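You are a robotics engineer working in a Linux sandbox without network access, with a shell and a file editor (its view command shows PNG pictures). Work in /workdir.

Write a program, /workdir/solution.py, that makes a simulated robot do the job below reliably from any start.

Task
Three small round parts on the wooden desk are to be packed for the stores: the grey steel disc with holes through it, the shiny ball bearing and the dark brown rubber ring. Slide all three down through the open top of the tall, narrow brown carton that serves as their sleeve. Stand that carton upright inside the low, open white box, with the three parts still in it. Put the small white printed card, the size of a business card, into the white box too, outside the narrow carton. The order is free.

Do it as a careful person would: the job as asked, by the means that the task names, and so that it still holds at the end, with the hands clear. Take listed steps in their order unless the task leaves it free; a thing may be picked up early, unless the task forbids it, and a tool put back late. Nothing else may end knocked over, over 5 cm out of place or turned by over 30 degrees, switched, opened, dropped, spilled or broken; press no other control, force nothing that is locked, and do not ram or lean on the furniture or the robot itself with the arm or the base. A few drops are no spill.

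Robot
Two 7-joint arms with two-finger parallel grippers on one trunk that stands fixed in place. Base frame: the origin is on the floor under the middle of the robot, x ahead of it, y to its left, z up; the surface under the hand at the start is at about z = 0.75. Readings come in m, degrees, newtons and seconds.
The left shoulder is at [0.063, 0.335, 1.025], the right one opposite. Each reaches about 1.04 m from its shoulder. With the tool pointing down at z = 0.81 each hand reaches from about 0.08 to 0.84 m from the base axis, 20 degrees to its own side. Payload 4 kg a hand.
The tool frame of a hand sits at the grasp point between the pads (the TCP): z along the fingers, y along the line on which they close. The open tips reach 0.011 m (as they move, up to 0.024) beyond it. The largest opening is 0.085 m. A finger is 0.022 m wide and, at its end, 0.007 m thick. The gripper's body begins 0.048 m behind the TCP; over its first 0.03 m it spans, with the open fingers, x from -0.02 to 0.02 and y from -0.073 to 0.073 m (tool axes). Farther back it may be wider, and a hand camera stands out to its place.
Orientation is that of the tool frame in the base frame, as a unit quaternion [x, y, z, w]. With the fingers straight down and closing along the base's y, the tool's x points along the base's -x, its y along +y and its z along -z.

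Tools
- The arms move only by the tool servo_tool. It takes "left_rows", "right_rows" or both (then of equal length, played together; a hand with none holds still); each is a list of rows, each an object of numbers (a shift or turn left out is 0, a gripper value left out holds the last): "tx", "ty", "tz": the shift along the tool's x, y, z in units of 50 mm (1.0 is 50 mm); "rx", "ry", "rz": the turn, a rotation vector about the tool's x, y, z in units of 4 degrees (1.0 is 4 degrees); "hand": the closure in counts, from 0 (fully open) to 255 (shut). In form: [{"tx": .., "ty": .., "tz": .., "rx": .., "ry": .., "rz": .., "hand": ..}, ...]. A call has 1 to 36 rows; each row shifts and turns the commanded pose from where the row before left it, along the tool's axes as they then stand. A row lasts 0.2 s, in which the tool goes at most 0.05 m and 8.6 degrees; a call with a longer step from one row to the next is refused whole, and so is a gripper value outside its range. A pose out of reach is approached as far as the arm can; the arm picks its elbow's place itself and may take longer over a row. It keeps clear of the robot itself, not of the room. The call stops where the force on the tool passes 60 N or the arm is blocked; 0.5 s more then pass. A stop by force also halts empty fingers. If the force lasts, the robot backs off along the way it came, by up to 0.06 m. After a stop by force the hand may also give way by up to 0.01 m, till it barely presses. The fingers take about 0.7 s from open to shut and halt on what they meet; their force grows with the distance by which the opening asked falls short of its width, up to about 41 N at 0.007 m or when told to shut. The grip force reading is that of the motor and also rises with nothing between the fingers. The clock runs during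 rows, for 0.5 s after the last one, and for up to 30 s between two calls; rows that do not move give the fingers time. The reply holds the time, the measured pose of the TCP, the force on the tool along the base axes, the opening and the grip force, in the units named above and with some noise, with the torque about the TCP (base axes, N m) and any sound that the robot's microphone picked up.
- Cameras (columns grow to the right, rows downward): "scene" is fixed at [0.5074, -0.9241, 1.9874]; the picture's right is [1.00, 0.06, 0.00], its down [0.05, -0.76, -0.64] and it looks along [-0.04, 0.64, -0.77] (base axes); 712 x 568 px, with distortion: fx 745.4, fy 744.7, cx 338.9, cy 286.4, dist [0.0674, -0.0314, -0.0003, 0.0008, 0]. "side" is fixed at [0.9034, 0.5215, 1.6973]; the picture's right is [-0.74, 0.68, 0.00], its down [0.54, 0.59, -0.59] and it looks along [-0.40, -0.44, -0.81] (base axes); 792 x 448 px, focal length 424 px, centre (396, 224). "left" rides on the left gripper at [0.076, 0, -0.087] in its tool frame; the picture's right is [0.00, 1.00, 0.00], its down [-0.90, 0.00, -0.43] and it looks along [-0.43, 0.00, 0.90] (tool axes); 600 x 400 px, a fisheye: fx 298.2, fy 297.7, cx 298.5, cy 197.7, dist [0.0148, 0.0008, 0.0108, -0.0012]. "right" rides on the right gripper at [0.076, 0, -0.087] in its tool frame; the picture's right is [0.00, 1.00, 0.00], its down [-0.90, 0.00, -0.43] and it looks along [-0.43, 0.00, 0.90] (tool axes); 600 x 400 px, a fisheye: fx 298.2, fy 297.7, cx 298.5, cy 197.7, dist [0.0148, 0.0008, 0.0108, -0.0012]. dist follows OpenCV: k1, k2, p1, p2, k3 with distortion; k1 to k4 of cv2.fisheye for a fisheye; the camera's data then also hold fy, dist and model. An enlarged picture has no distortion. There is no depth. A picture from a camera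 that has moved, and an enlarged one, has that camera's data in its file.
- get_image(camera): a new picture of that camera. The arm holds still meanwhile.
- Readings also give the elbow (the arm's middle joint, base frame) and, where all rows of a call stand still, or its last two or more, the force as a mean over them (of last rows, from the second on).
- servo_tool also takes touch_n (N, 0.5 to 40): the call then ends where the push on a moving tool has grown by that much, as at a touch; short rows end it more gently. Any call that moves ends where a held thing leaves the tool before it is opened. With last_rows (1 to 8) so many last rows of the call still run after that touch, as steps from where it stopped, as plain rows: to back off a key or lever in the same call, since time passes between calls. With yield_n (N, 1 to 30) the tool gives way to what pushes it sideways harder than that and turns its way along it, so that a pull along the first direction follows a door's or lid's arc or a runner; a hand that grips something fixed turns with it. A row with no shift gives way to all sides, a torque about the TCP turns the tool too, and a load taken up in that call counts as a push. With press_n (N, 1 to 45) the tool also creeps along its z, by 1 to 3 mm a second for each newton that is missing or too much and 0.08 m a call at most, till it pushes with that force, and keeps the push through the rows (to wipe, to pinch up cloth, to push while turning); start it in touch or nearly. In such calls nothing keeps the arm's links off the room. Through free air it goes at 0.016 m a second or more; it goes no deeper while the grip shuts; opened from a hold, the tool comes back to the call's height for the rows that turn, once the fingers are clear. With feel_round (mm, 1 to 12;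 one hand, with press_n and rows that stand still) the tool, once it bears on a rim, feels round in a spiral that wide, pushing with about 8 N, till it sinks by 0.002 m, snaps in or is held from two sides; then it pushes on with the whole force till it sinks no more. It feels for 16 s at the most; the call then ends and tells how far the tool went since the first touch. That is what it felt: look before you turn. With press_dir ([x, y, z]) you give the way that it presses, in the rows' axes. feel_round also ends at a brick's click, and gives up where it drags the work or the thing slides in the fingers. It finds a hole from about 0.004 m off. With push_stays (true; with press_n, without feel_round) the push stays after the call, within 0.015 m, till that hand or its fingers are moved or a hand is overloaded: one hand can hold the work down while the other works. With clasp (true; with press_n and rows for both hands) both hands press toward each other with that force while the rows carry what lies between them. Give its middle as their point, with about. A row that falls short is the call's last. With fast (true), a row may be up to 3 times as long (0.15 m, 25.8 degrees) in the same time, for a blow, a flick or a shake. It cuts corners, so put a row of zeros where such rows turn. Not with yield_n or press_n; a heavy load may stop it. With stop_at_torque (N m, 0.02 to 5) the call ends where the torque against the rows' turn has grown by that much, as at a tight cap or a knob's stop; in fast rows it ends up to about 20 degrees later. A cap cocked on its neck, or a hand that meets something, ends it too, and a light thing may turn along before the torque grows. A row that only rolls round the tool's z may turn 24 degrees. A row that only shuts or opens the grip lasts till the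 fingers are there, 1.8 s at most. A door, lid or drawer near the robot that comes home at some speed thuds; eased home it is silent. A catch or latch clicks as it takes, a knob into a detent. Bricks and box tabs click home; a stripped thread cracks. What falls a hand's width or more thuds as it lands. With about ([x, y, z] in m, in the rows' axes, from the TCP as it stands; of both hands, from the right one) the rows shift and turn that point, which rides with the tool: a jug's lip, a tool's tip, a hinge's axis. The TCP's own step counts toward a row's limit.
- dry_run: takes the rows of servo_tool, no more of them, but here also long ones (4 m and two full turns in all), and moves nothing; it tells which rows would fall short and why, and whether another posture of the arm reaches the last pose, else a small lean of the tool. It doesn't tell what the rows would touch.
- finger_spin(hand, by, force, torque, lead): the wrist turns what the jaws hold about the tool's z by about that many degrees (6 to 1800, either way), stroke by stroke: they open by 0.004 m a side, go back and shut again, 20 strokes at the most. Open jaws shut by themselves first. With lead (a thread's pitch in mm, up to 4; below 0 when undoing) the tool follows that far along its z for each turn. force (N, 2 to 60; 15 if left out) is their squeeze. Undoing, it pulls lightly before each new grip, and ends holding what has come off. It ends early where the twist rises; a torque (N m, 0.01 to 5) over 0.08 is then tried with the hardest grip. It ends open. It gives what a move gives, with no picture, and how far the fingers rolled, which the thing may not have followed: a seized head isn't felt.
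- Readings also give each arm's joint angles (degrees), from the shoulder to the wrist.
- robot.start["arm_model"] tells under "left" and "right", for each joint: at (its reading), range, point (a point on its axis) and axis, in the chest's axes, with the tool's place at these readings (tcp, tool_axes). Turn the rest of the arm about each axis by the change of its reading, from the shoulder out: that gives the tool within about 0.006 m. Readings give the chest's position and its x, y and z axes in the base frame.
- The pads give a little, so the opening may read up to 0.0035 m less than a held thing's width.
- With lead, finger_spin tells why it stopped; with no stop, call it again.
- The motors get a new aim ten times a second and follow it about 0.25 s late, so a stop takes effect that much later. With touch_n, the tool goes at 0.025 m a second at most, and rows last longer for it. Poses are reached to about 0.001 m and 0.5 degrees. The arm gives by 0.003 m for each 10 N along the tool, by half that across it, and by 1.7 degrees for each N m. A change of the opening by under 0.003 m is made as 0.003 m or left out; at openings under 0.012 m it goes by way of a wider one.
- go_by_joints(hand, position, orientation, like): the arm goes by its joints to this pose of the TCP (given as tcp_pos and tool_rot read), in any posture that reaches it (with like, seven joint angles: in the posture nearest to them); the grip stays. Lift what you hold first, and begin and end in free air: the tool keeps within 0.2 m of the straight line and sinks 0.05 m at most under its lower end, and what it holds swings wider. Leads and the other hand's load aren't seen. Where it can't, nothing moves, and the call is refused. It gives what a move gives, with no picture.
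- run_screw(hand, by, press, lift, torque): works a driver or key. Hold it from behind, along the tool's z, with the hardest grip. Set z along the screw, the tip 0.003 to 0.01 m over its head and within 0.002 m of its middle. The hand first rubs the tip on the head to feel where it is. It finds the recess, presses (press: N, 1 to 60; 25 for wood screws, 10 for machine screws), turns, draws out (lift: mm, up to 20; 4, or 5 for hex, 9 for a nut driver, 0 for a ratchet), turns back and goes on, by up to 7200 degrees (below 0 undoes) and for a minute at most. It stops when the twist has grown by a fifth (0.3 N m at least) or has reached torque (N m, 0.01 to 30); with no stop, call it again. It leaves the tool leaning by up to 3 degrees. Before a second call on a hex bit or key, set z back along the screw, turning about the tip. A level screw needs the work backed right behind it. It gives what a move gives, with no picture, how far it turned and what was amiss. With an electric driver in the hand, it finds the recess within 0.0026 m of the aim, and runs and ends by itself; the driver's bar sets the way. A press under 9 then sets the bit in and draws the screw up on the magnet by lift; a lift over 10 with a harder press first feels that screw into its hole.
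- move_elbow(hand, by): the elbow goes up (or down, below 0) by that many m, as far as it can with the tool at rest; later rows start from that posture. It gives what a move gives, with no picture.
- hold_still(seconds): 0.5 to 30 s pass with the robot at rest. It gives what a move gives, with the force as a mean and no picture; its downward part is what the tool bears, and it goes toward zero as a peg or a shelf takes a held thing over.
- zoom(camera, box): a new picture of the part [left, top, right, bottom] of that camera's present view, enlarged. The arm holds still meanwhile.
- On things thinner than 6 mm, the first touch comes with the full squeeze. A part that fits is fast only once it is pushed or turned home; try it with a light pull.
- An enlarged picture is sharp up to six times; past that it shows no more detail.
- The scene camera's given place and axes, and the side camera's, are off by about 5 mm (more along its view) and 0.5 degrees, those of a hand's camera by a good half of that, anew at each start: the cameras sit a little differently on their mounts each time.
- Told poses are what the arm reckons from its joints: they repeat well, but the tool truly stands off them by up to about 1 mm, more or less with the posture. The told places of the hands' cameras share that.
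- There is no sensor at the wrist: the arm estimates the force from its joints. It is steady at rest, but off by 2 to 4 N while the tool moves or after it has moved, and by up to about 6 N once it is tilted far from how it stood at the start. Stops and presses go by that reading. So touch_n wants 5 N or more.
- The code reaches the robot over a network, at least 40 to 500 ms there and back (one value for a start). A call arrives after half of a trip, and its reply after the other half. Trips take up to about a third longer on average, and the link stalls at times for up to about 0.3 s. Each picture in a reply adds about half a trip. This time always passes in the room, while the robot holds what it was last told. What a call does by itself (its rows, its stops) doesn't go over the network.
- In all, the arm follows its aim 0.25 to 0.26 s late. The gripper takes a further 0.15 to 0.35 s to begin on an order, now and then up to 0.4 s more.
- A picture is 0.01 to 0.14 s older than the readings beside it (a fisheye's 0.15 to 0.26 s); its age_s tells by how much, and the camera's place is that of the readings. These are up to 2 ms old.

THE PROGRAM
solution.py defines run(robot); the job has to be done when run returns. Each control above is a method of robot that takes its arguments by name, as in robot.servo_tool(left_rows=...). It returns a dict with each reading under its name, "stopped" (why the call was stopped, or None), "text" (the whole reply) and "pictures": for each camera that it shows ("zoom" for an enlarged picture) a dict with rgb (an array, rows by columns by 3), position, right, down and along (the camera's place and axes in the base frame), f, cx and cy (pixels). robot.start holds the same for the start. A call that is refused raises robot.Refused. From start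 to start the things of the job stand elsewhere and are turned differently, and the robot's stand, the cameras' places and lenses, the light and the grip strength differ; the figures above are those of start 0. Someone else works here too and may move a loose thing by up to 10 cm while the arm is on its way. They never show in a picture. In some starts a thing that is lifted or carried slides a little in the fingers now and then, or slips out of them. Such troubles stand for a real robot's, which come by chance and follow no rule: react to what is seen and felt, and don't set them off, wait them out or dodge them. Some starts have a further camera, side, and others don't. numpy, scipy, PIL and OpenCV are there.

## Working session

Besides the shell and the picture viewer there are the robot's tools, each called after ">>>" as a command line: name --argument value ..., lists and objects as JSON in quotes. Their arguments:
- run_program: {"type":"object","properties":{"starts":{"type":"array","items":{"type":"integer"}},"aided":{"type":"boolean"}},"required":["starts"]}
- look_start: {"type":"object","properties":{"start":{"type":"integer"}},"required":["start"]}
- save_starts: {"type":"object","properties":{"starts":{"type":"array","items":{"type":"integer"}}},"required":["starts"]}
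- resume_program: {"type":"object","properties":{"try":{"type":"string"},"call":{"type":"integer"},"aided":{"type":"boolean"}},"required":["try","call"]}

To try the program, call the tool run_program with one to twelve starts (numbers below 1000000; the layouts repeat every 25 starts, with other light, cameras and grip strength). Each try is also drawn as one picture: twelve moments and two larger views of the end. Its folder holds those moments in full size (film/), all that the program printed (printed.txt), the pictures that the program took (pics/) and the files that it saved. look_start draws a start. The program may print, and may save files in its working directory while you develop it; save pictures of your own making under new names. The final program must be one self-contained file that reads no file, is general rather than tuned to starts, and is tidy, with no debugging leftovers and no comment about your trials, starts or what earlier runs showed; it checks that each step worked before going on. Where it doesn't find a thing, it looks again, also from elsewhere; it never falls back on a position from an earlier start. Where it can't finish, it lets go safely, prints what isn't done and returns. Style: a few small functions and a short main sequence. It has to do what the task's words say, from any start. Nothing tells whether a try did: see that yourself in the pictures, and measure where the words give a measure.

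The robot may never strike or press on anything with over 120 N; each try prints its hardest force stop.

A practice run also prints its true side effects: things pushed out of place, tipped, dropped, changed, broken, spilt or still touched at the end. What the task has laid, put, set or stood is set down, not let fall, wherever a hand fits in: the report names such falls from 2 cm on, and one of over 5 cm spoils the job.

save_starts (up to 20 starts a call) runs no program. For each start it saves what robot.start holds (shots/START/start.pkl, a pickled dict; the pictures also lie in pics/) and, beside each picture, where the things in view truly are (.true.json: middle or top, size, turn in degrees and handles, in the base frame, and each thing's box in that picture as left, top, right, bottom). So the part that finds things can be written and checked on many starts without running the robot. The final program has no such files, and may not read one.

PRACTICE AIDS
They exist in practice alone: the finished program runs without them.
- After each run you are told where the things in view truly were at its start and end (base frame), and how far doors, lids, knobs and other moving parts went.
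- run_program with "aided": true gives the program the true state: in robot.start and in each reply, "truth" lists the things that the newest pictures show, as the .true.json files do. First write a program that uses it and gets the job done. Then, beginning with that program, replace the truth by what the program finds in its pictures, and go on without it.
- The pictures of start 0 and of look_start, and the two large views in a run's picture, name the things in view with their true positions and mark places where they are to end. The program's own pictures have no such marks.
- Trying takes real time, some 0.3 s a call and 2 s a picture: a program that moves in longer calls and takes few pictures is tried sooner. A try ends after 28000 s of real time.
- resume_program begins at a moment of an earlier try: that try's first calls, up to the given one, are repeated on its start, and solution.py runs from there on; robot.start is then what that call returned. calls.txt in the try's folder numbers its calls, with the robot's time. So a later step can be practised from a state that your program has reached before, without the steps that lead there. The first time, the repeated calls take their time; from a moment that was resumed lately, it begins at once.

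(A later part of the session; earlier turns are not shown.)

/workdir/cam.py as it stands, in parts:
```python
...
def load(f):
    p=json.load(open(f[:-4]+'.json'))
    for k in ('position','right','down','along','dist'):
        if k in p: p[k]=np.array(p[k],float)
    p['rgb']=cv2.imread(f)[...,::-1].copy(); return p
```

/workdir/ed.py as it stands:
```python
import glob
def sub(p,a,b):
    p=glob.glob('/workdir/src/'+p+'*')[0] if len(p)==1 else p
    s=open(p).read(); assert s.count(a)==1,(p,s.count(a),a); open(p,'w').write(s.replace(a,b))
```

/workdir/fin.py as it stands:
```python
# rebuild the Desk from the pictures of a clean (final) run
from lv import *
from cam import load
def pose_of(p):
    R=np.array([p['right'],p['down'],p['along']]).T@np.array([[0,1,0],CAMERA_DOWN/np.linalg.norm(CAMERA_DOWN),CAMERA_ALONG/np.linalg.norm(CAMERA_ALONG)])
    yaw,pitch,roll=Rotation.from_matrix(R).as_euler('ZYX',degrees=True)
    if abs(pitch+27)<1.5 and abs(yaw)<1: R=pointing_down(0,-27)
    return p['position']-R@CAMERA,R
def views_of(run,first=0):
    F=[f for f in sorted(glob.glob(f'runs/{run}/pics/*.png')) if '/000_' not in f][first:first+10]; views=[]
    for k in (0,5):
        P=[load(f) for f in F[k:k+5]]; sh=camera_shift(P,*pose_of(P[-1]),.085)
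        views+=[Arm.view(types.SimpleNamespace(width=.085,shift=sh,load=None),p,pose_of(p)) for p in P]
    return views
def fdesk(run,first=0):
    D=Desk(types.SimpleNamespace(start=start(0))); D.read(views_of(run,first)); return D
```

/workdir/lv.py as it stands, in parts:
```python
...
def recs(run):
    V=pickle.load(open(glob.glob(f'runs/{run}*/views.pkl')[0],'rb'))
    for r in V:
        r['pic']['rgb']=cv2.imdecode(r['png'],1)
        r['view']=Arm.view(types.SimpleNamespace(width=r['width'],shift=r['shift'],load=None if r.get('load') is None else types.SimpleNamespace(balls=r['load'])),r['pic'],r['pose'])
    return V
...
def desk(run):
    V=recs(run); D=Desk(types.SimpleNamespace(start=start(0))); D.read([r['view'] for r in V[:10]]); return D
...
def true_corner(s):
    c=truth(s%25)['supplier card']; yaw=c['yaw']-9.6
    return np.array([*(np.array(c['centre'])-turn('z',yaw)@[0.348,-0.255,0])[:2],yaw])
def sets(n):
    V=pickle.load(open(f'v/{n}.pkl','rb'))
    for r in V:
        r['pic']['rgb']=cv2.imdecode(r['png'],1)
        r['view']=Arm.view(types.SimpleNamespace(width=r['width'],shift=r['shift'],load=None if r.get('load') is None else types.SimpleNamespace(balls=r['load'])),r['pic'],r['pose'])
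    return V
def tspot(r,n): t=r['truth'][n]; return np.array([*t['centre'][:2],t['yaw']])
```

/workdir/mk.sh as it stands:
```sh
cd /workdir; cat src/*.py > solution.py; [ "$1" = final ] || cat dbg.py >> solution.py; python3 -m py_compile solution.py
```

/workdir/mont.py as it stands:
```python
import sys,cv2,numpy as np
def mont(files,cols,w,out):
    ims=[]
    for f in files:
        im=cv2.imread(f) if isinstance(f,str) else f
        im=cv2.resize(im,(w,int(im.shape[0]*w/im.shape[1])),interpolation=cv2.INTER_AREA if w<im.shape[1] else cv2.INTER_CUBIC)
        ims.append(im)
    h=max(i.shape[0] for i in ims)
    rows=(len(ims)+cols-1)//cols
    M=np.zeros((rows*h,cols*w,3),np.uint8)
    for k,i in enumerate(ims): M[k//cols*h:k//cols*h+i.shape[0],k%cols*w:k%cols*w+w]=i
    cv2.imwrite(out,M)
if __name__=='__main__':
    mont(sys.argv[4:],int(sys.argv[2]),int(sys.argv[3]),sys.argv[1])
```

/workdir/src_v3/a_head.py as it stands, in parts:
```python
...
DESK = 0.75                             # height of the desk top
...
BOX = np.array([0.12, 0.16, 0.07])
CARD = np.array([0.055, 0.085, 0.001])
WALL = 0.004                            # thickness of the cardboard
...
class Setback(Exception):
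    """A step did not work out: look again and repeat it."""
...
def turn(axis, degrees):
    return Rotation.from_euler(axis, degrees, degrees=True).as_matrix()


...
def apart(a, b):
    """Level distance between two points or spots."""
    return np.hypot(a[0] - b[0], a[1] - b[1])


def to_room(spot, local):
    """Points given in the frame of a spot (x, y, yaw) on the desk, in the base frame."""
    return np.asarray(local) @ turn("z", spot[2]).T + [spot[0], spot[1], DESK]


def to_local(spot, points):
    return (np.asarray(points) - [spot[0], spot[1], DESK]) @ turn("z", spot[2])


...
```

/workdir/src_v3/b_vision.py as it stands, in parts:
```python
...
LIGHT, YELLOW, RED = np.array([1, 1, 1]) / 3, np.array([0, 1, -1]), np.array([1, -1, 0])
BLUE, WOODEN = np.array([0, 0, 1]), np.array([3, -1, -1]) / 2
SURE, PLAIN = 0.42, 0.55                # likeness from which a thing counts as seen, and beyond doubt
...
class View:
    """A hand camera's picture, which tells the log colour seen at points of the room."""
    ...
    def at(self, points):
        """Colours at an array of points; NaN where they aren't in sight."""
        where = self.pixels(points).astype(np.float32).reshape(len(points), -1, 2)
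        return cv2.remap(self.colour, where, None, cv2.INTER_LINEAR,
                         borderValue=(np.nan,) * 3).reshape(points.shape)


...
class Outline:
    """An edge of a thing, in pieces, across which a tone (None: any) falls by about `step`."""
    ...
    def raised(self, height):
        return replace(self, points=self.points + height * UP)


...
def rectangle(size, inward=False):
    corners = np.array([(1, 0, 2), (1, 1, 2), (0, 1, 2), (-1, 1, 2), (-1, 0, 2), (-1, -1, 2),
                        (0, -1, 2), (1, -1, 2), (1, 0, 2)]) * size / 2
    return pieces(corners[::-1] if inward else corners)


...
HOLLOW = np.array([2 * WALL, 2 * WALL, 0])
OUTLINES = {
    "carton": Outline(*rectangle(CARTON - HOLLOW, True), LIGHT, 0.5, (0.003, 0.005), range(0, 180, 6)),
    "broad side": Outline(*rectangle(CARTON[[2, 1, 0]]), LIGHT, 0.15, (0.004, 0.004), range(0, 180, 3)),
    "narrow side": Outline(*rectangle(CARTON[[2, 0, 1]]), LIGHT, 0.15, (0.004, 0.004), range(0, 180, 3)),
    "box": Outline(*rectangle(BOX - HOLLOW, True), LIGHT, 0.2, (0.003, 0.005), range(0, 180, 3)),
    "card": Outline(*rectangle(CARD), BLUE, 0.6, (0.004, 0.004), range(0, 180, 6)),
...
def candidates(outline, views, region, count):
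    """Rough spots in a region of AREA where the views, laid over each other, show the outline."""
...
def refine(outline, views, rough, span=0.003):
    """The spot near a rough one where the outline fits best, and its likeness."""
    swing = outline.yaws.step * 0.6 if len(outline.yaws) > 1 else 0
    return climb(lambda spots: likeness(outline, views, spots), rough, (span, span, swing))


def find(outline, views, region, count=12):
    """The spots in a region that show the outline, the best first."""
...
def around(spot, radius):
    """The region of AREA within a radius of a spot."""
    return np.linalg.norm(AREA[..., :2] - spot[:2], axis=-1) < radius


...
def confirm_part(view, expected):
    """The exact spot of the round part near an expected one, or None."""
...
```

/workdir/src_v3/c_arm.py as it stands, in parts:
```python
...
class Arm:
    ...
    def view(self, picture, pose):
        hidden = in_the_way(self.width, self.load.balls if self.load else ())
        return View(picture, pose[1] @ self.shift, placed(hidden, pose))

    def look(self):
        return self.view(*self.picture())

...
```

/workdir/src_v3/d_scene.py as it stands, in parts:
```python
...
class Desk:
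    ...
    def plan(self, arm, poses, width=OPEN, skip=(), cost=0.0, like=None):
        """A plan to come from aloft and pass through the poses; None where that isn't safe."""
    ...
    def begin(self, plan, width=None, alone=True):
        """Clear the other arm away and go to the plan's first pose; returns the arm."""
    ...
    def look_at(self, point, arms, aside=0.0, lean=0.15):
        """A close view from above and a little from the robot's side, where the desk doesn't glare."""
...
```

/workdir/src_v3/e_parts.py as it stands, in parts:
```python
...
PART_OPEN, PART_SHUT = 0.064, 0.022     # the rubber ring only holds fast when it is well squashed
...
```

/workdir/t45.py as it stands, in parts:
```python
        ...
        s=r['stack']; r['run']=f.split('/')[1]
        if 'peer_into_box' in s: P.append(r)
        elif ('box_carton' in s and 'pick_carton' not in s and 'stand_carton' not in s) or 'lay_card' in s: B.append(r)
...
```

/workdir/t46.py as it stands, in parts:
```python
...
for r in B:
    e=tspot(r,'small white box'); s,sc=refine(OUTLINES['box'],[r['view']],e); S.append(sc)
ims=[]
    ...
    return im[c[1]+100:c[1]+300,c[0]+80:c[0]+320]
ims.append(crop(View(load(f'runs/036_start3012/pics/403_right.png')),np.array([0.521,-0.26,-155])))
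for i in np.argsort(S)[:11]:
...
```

View /workdir/v/ph.png

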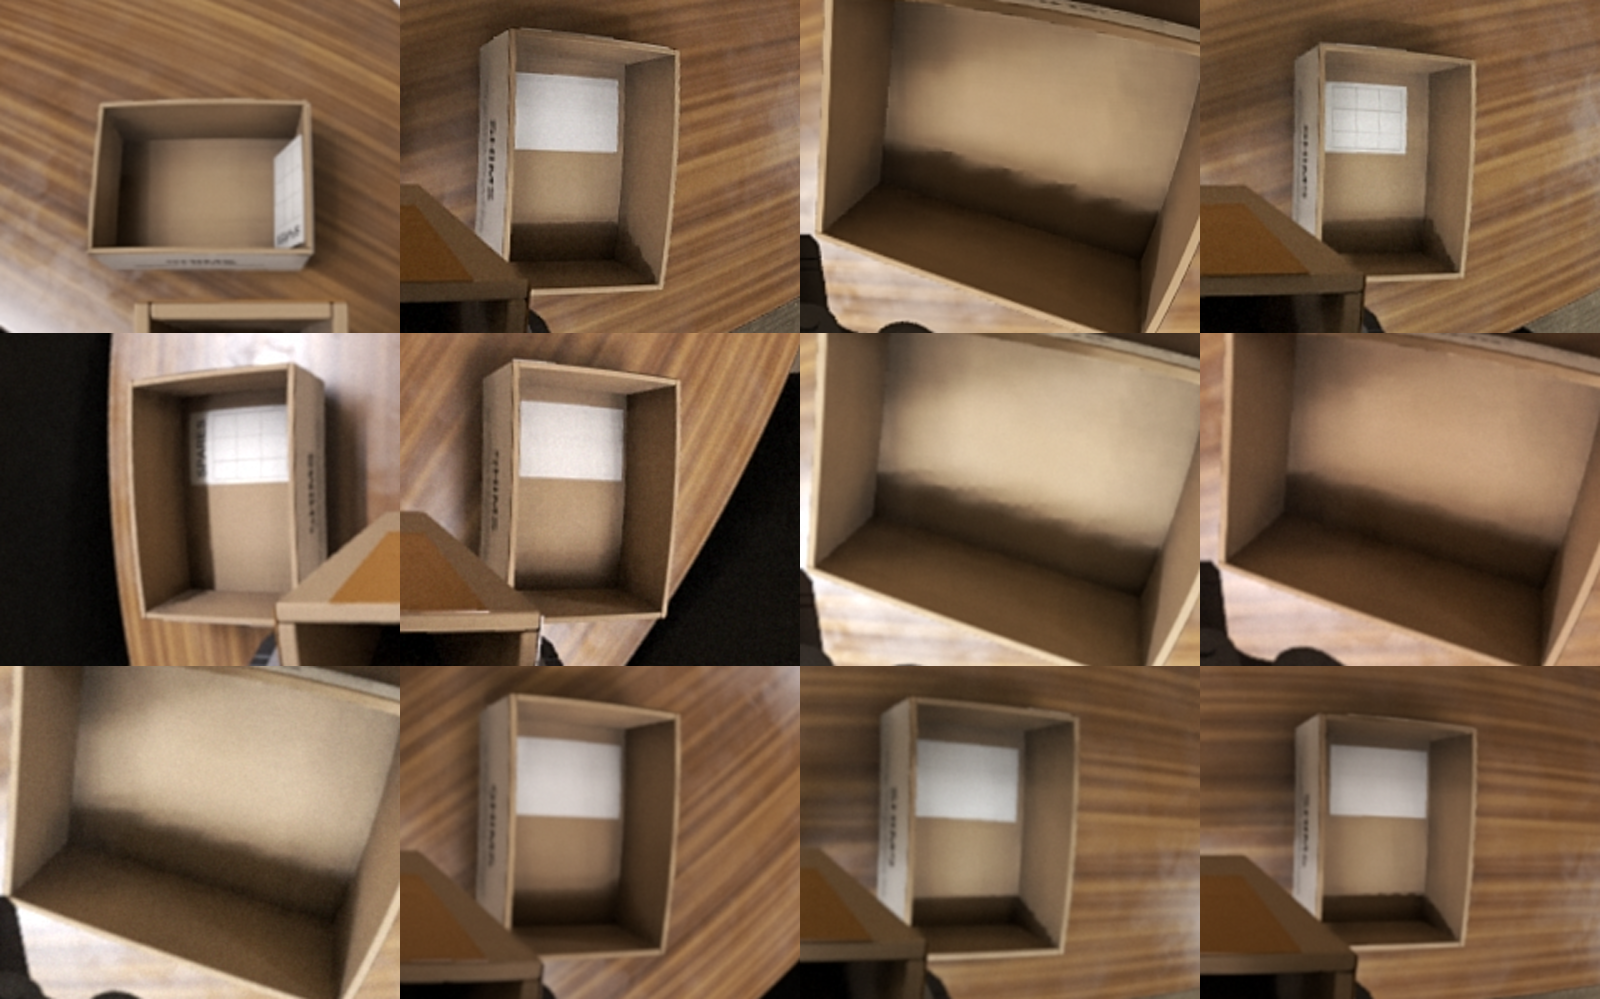

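```bash
cd /workdir && cat > t47.py <<'E'
from fin import *
B=[(r['view'],tspot(r,'small white box')) for r in sets('B') if r['run']>='020']
X=(View(load(f'runs/036_start3012/pics/403_right.png')),np.array([0.517,-0.26,-155]))
rng=np.random.default_rng(0)
off=[turn('z',e[2]+rng.choice([0,90,180,270])+rng.normal(0,10))@[rng.uniform(.03,.1),0,0] for v,e in B]
for k,step,reach in [(0,.2,(.003,.005)),(0,.12,(.003,.005)),(.5,.2,(.003,.005)),(.5,.12,(.003,.005)),(1,.15,(.003,.005)),(.75,.1,(.003,.005)),(.5,.12,(.0025,.003))]:
    O=replace(OUTLINES['box'],tone=LIGHT+k*(RED+YELLOW),step=step,reach=reach)
    def fit(v,e): return max((refine(O,[v],c) for c in candidates(O,[v],around(e,.016),3)),key=lambda f:f[1],default=(e,0))
    F=[fit(v,e) for v,e in B]; S=np.array([f[1] for f in F]); E=np.array([apart(f[0],e) for f,(v,e) in zip(F,B)])
    N=np.array([fit(v,e+o)[1] for (v,e),o in zip(B,off)])
    print(k,step,reach,'X %.2f'%fit(*X)[1],np.sort(S)[:6].round(2),'med %.2f'%np.median(S),'err',(np.sort(E)[-3:]*1000).round(1),'false',np.sort(N)[-5:].round(2),flush=True)
E
timeout 570 python3 t47.py
```

```text
0 0.2 (0.003, 0.005) X 0.25 [0.46 0.51 0.51 0.56 0.56 0.57] med 0.80 err [4.7 4.8 5.8] false [0.49 0.58 0.64 0.65 0.67]
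0 0.12 (0.003, 0.005) X 0.28 [0.55 0.55 0.58 0.58 0.61 0.61] med 0.90 err [5.  5.2 6.3] false [0.57 0.68 0.68 0.75 0.75]
0.5 0.2 (0.003, 0.005) X 0.30 [0.5  0.53 0.53 0.54 0.54 0.56] med 0.79 err [4.3 4.6 5.4] false [0.51 0.61 0.62 0.62 0.65]
0.5 0.12 (0.003, 0.005) X 0.57 [0.52 0.55 0.56 0.58 0.58 0.59] med 0.90 err [4.9 5.  6.1] false [0.59 0.69 0.71 0.72 0.72]
1 0.15 (0.003, 0.005) X 0.55 [0.   0.54 0.54 0.56 0.57 0.57] med 0.84 err [3.7 3.8 4.9] false [0.63 0.64 0.65 0.69 0.7 ]
0.75 0.1 (0.003, 0.005) X 0.61 [0.54 0.57 0.58 0.58 0.58 0.59] med 0.93 err [4.9 5.1 6.4] false [0.63 0.73 0.74 0.75 0.75]
0.5 0.12 (0.0025, 0.003) X 0.56 [0.54 0.54 0.54 0.55 0.56 0.56] med 0.91 err [4.  4.2 5.6] false [0.52 0.54 0.65 0.66 0.73]
```

```bash
cd /workdir && cat > t47.py <<'E'
from fin import *
B=[(r['view'],tspot(r,'small white box')) for r in sets('B') if r['run']>='020']
B.append((View(load(f'runs/036_start3012/pics/403_right.png')),np.array([0.517,-0.26,-155])))
rng=np.random.default_rng(0)
off=[turn('z',rng.uniform(0,360))@[rng.uniform(.03,.1),0,0] for v,e in B]
for k,step,reach in [(0,.2,(.003,.005)),(.5,.12,(.0025,.003)),(.7,.15,(.0025,.004)),(.7,.2,(.0025,.004))]:
    O=replace(OUTLINES['box'],tone=LIGHT+k*(RED+YELLOW),step=step,reach=reach)
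    def fits(v,e,r,n): return sorted((refine(O,[v],c) for c in candidates(O,[v],around(e,r),n)),key=lambda f:-f[1]) or [(e,0)]
    M=[];S=[]
    for v,e in B:
        F=fits(v,e,.12,4); t=max([f[1] for f in F if apart(f[0],e)<.008],default=0); o=max([f[1] for f in F if apart(f[0],e)>.012],default=0); M.append(t-o); S.append(t)
    N=np.array([fits(v,e+o,.016,3)[0][1] for (v,e),o in zip(B,off)])
    print(k,step,reach,np.sort(S)[:6].round(2),'margin',np.sort(M)[:8].round(2),'narrow false rate',(N>SURE).mean().round(3),flush=True)
E
timeout 570 python3 t47.py; grep -h "TRUTH small white box" runs/0[0-9]*/log.txt | wc -l;  grep -l "TRUTH small white box" runs/0[0-9]*/log.txt
```

```text
0 0.2 (0.003, 0.005) [0.25 0.46 0.51 0.51 0.56 0.56] margin [-0.1  -0.09 -0.08 -0.05 -0.02 -0.    0.01  0.03] narrow false rate 0.035
0.5 0.12 (0.0025, 0.003) [0.42 0.54 0.54 0.54 0.55 0.56] margin [-0.12 -0.07 -0.06 -0.04 -0.04 -0.03  0.01  0.01] narrow false rate 0.04
0.7 0.15 (0.0025, 0.004) [0.42 0.54 0.54 0.55 0.56 0.56] margin [-0.1  -0.08 -0.07 -0.05 -0.04 -0.03 -0.02 -0.02] narrow false rate 0.046
0.7 0.2 (0.0025, 0.004) [0.41 0.52 0.52 0.52 0.54 0.55] margin [-0.07 -0.05 -0.04 -0.03 -0.03 -0.01 -0.01 -0.01] narrow false rate 0.029
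5
runs/019_start74/log.txt
runs/022_start76/log.txt
runs/025_start108/log.txt
```

```bash
cd /workdir && cat > t48.py <<'E'
from fin import *
def patch(view,box,a=.22,b=.0):
    grid=np.linspace(-.5,.5,40)
    mouth = to_room(box, np.array(list(product(grid, grid, [1]))) * (BOX - 2*HOLLOW))
    colour = view.at(mouth); colour=colour-np.nanmedian(colour,0)
    pale=(colour@(RED+YELLOW)<-a)&(colour@LIGHT>b)
    if not pale.any(): return 0,np.zeros(3)
    ray=mouth[pale].mean(0)-view.eye
    return pale.mean(), view.eye+ray*(DESK+0.025-view.eye[2])/ray[2]
P=[r for r in sets('P')+sets('B') if r['run']>='020']
for a,b in ((.22,0),(.28,0),(.2,.1),(.25,-.2)):
    pos=[];neg=[]
    for r in P:
        e=tspot(r,'small white box'); c=r['truth']['supplier card']['centre']; inside=apart(c,e)<.07 and c[2]<.79
        if inside and 'peer_into_box' not in r['stack']: continue
        s,p=patch(r['view'],e,a,b); (pos if inside else neg).append((round(s,3),r['run'],r['call'],'peer_into_box' in r['stack']))
    print(a,b,len(pos),len(neg)); print(' pos',[float(p[0]) for p in sorted(pos)[::8]]); print(' neg',[(float(n[0]),*n[1:]) for n in sorted(neg)[-4:]], max(n for n in neg if n[3]), sum(n[3] for n in neg))
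    print(' ',[ (round(float(s),3),p.round(3)) for n in (283,289,707,713) for s,p in [patch(View(load(f'runs/036_start3012/pics/{n}_right.png')),np.array([0.519,-0.26,-155]),a,b)]])
E
timeout 570 python3 t48.py; ls runs | grep -c .; ls -d runs/*2019*
```

```text
0.22 0 169 99
 pos [0.076, 0.105, 0.134, 0.142, 0.148, 0.156, 0.158, 0.159, 0.161, 0.162, 0.163, 0.165, 0.167, 0.169, 0.173, 0.178, 0.182, 0.189, 0.192, 0.195, 0.195, 0.205]
 neg [(0.133, '030_start1015', 218, False), (0.145, '024_start95', 261, False), (0.162, '028_start115', 206, False), (0.224, '028_start124', 204, False)] (0, '022_start77', 272, True) 2
  [(0.087, array([ 0.546, -0.322,  0.775])), (0.138, array([ 0.546, -0.323,  0.775])), (0.041, array([ 0.514, -0.282,  0.775])), (0.0, array([0., 0., 0.]))]
0.28 0 169 99
 pos [0.016, 0.088, 0.106, 0.126, 0.134, 0.139, 0.143, 0.148, 0.149, 0.151, 0.155, 0.156, 0.158, 0.159, 0.162, 0.171, 0.172, 0.178, 0.184, 0.188, 0.192, 0.195]
 neg [(0.0, '035_start222', 222, False), (0.0, '035_start224', 190, False), (0.001, '028_start124', 204, False), (0.001, '030_start1015', 218, False)] (0, '022_start77', 272, True) 2
  [(0.086, array([ 0.545, -0.322,  0.775])), (0.078, array([ 0.534, -0.326,  0.775])), (0.031, array([ 0.509, -0.287,  0.775])), (0.0, array([0., 0., 0.]))]
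0.2 0.1 169 99
 pos [0.076, 0.107, 0.129, 0.141, 0.148, 0.152, 0.156, 0.158, 0.159, 0.159, 0.162, 0.164, 0.165, 0.168, 0.17, 0.178, 0.185, 0.189, 0.194, 0.195, 0.199, 0.208]
 neg [(0.194, '028_start115', 206, False), (0.203, '023_start86', 187, False), (0.243, '024_start95', 261, False), (0.306, '028_start124', 204, False)] (0, '022_start77', 272, True) 2
  [(0.087, array([ 0.546, -0.322,  0.775])), (0.138, array([ 0.547, -0.323,  0.775])), (0.042, array([ 0.524, -0.287,  0.775])), (0.0, array([0., 0., 0.]))]
0.25 -0.2 169 99
 pos [0.07, 0.098, 0.123, 0.137, 0.144, 0.151, 0.154, 0.157, 0.159, 0.16, 0.162, 0.164, 0.166, 0.168, 0.171, 0.177, 0.183, 0.187, 0.19, 0.193, 0.195, 0.196]
 neg [(0.016, '024_start95', 261, False), (0.058, '030_start1015', 218, False), (0.069, '028_start115', 206, False), (0.084, '028_start124', 204, False)] (0, '022_start77', 272, True) 2
  [(0.086, array([ 0.545, -0.322,  0.775])), (0.136, array([ 0.546, -0.324,  0.775])), (0.036, array([ 0.509, -0.282,  0.775])), (0.0, array([0., 0., 0.]))]
212
runs/031_start2019
runs/034_start2019
```

```bash
cd /workdir && cat > t48.py <<'E'
from fin import *
def patch(view,box,a=.22,b=.0,q=40):
    grid=np.linspace(-.5,.5,40)
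    mouth = to_room(box, np.array(list(product(grid, grid, [1]))) * (BOX - 2*HOLLOW))
    light,brown = (view.at(mouth)@np.c_[LIGHT,RED+YELLOW]).T
    lit=light>np.nanpercentile(light,q)
    pale=lit&(brown<(1-b)*np.median(brown[lit])-a)
    if not pale.any(): return 0,np.zeros(3)
    ray=mouth[pale].mean(0)-view.eye
    return pale.mean(), view.eye+ray*(DESK+0.025-view.eye[2])/ray[2]
P=[r for r in sets('P')+sets('B') if r['run']>='020']
for a,b,q in ((.2,0,40),(.17,0,45),(0,.45,40),(.1,.2,40),(0,.5,20)):
    pos=[];neg=[]
    for r in P:
        e=tspot(r,'small white box'); c=r['truth']['supplier card']['centre']; inside=apart(c,e)<.07 and c[2]<.79
        if inside and 'peer_into_box' not in r['stack']: continue
        s,p=patch(r['view'],e,a,b,q); (pos if inside else neg).append((round(s,3),r['run'],r['call'],'peer_into_box' in r['stack']))
    print(a,b,len(pos),len(neg)); print(' pos',[float(p[0]) for p in sorted(pos)[:40:4]]); print(' neg',[(float(n[0]),*n[1:]) for n in sorted(neg)[-3:]])
    print(' ',[ (round(float(s),3),p.round(3)) for n in (283,289,707,713) for s,p in [patch(View(load(f'runs/036_start3012/pics/{n}_right.png')),np.array([0.519,-0.26,-155]),a,b,q)]])
E
timeout 570 python3 t48.py; ls runs/031_start2019/pics | grep png | tail -n +30 | head -22 | tr '\n' ' '
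```

```text
0.2 0 169 99
 pos [0.069, 0.095, 0.101, 0.104, 0.108, 0.116, 0.126, 0.138, 0.144, 0.148]
 neg [(0.0, '035_start221', 208, False), (0.0, '035_start222', 222, False), (0.0, '035_start224', 190, False)]
  [(0.088, array([ 0.545, -0.322,  0.775])), (0.146, array([ 0.546, -0.325,  0.775])), (0.032, array([ 0.509, -0.288,  0.775])), (0.0, array([0., 0., 0.]))]
0.17 0 169 99
 pos [0.073, 0.102, 0.104, 0.118, 0.124, 0.126, 0.134, 0.145, 0.147, 0.151]
 neg [(0.0, '035_start221', 208, False), (0.0, '035_start222', 222, False), (0.0, '035_start224', 190, False)]
  [(0.087, array([ 0.546, -0.322,  0.775])), (0.152, array([ 0.547, -0.325,  0.775])), (0.036, array([ 0.509, -0.283,  0.775])), (0.0, array([0., 0., 0.]))]
0 0.45 169 99
 pos [0.072, 0.095, 0.106, 0.114, 0.123, 0.131, 0.14, 0.146, 0.149, 0.152]
 neg [(0.0, '035_start221', 208, False), (0.0, '035_start222', 222, False), (0.0, '035_start224', 190, False)]
  [(0.089, array([ 0.545, -0.322,  0.775])), (0.151, array([ 0.546, -0.325,  0.775])), (0.034, array([ 0.509, -0.286,  0.775])), (0.0, array([0., 0., 0.]))]
0.1 0.2 169 99
 pos [0.072, 0.098, 0.106, 0.113, 0.12, 0.126, 0.136, 0.145, 0.148, 0.151]
 neg [(0.0, '035_start221', 208, False), (0.0, '035_start222', 222, False), (0.0, '035_start224', 190, False)]
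  [(0.089, array([ 0.545, -0.322,  0.775])), (0.149, array([ 0.546, -0.325,  0.775])), (0.035, array([ 0.509, -0.284,  0.775])), (0.0, array([0., 0., 0.]))]
0 0.5 169 99
 pos [0.072, 0.095, 0.102, 0.112, 0.116, 0.127, 0.139, 0.143, 0.146, 0.15]
 neg [(0.0, '035_start221', 208, False), (0.0, '035_start222', 222, False), (0.0, '035_start224', 190, False)]
  [(0.089, array([ 0.545, -0.322,  0.775])), (0.148, array([ 0.546, -0.325,  0.775])), (0.033, array([ 0.509, -0.289,  0.775])), (0.0, array([0., 0., 0.]))]
196_left.png 204_left.png 214_left.png 248_left.png 251_left.png 255_left.png 258_left.png 261_left.png 266_right.png 269_right.png 273_right.png 276_right.png 279_right.png 284_right.png 291_right.png 297_left.png 300_left.png 303_left.png 306_left.png 309_left.png 315_right.png 318_right.png 
```

```bash
cd /workdir && python3 mont.py v/ph.png 3 520 runs/036_start3012/pics/707_right.png runs/031_start2019/pics/284_right.png runs/031_start2019/pics/291_right.png; sed -n 186,196p runs/036_start3012/calls.txt; sed -n 196,204p runs/036_start3012/calls.txt
```

```text
186 359.9 s servo_tool
187 361.1 s servo_tool
188 362.4 s servo_tool
189 363.4 s servo_tool
190 365.0 s servo_tool
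191 367.2 s servo_tool
192 369.8 s servo_tool
193 377.7 s go_by_joints
194 379.1 s servo_tool
195 382.0 s servo_tool
196 383.2 s servo_tool
196 383.2 s servo_tool
197 384.4 s servo_tool
198 385.5 s servo_tool
199 387.3 s servo_tool
200 391.7 s servo_tool
201 393.4 s servo_tool
202 394.4 s servo_tool
203 396.5 s servo_tool
204 401.3 s go_by_joints
```

View /workdir/v/ph.png

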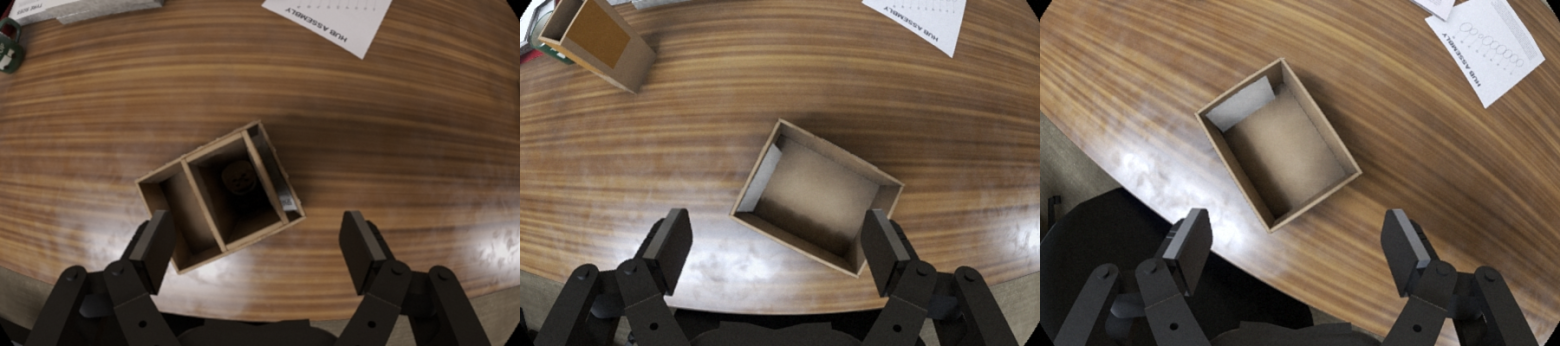

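```bash
cd /workdir && python3 - <<'E'
from ed import sub
sub('b','''def bare_wood(views):''','''def card_in_box(view, box):
    """The card's spot inside the box, or None. Leaning on a wall, it shows only as a pale patch."""
    for spot in find(OUTLINES["card"].raised(WALL), [view], around(box, 0.07)):
        return spot
    shares = np.linspace(-0.5, 0.5, 40)
    mouth = to_room(box, np.array(list(product(shares, shares, [1]))) * (BOX - 2 * HOLLOW))
    blue, brown = (view.at(mouth) @ np.c_[BLUE, BROWN]).T
    lit = blue > max(np.nanpercentile(blue, 30), np.log(55))
    pale = lit & (brown < np.median(brown[lit]) - 0.19)
    if pale.mean() < 0.05:
        return None
    ray = mouth[pale].mean(0) - view.eye
    middle = to_local(box, view.eye + ray * (DESK + CARD[0] / 2 - view.eye[2]) / ray[2])
    return np.array([*to_room(box, np.clip(middle, 0.025 - BOX / 2, BOX / 2 - 0.025))[:2], box[2]])


def bare_wood(views):''')
sub('b','''BLUE, WOODEN = np.array([0, 0, 1]), np.array([3, -1, -1]) / 2''','''BLUE, BROWN, WOODEN = np.array([0, 0, 1]), RED + YELLOW, np.array([3, -1, -1]) / 2''')
sub('b','''0.009, 0.009)), RED + YELLOW, 0.2''','''0.009, 0.009)), BROWN, 0.2''')
sub('b','''Outline(*rectangle(BOX - HOLLOW, True), LIGHT, 0.2, (0.003, 0.005), range(0, 180, 3))''','''Outline(*rectangle(BOX - HOLLOW, True), LIGHT + 0.6 * BROWN, 0.17, (0.003, 0.004), range(0, 180, 3))''')
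sub('d','''            for spot in find(OUTLINES["card"].raised(WALL), [view], around(self.spots["box"], 0.07)):
                self.spots["card"] = spot
                return
''','''            spot = card_in_box(view, self.spots["box"])
            if spot is not None:
                self.spots["card"] = spot
                return
''')
sub('e','''def pick_part(desk, plan):
    """Take a part off the desk."""
    hover = plan.poses[0]
    desk.parts.sort(key=lambda part: apart(part, hover[0]))
    arm = desk.begin(plan, PART_OPEN)
    spot = confirm_part(arm.look(), desk.parts[0])
    if spot is None:
        desk.mirages.append(desk.parts[0])
        raise Setback("a part is not where it was expected")
    pose''','''def reach_part(desk, plan, expected):
    """Bring the hand over a part and return its exact spot; if it doesn't show, look from elsewhere."""
    spot = confirm_part(desk.begin(plan, PART_OPEN).look(), expected)
    if spot is None:
        spot = confirm_part(desk.look_at(to_room(expected, [0, 0, 0]), [plan.arm]), expected)
        if spot is None:
            desk.mirages.append(expected)
            raise Setback("a part is not where it was expected")
        desk.begin(plan, PART_OPEN)
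    return spot


def pick_part(desk, plan):
    """Take a part off the desk."""
    arm, hover = plan.arm, plan.poses[0]
    desk.parts.sort(key=lambda part: apart(part, hover[0]))
    spot = reach_part(desk, plan, desk.parts[0])
    pose''')
E
cat > t49.py <<'E'
from fin import *
import json
for run,ns,b in (('036_start3012',(283,289,707,713),None),('031_start2019',(284,291),None)):
    b=fdesk(run).spots['box']
    print([ (s if s is None else to_local(b,s)[:2]) for n in ns for s in [card_in_box(View(load(f'runs/{run}/pics/{n}_right.png')),b)]])
R={}
for r in sets('L'):
    for n in ('threading die','ball bearing','oil seal'):
        c=np.array(r['truth'][n]['centre']); ray=c-r['view'].eye
        if c[2]<.76 and apart(c,tspot(r,'narrow carton'))>.08 and np.hypot(*ray[:2])<.15 and np.isfinite(r['view'].at(c[None])).all():
            s=confirm_part(r['view'],c*[1,1,0]+[.003,-.002,0]); R.setdefault(n,[]).append(-1 if s is None else round(float(apart(s,c))*1000))
print(R, np.linalg.norm(ray))
E
timeout 570 python3 t49.py
```

```text
[array([-0.005, -0.055]), array([-0.004, -0.055]), None, None]
[array([ 0.008, -0.055]), array([ 0.009, -0.055])]
{'oil seal': [3, 1, 3, 2, 1, 1, 0, 1, 2, 2, 2, 1, 1, 1, 3, 0], 'ball bearing': [2, 2, 3, 3, 2, 2, 2, 3, 1, -1, -1, 1, 3, 3, 2, 2, 2, 3]} 0.606772597696034
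```

```bash
cd /workdir && cat > t50.py <<'E'
from fin import *
import sys
NEW=OUTLINES['box']; OLD=replace(NEW,tone=LIGHT,step=.2,reach=(.003,.005)); out={'new':[],'old':[]}
for f in sorted(glob.glob('runs/03[035]*/views.pkl')+glob.glob('runs/02[48]*/views.pkl'))[int(sys.argv[1])::2]:
    A=[r for r in recs(f.split('/')[1]) if 'survey' in r['stack'] and 'peer_into_box' not in r['stack']]
    for S in (A[:10],A[-10:]):
        views=[r['view'] for r in S]; e=tspot(S[-1],'small white box'); wood=bare_wood(views); region=ndimage.binary_dilation(wood,iterations=40)
        for k,O in (('new',NEW),('old',OLD)):
            F=[refine(O,views,c) for c in candidates(O,views,region,6)]
            t=max([(f[1],apart(f[0],e)) for f in F if apart(f[0],e)<.008],default=(0,0)); o=max([f[1] for f in F if apart(f[0],e)>.012],default=0); out[k].append((t[0],t[0]-o,t[1]*1000))
for k,v in out.items():
    v=np.array(v); print(k,len(v),np.sort(v[:,0])[:5],'margin',np.sort(v[:,1])[:5],'err',np.sort(v[:,2])[-3:])
E
(timeout 570 python3 t50.py 0 & timeout 570 python3 t50.py 1; wait)
```

```text
new 60 [0.527 0.594 0.613 0.616 0.627] margin [0.228 0.293 0.326 0.327 0.349] err [4.481 4.72  5.501]
old 60 [0.51  0.587 0.598 0.611 0.617] margin [0.229 0.242 0.286 0.317 0.337] err [5.407 5.851 6.063]
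new 60 [0.581 0.595 0.621 0.689 0.693] margin [0.283 0.295 0.307 0.325 0.333] err [3.433 3.752 4.225]
old 60 [0.602 0.64  0.679 0.694 0.696] margin [0.226 0.278 0.296 0.317 0.344] err [3.916 4.024 4.07 ]
```

```bash
cd /workdir && bash mk.sh && awk 'length>115' src/*.py
```

```text
(no output)
```

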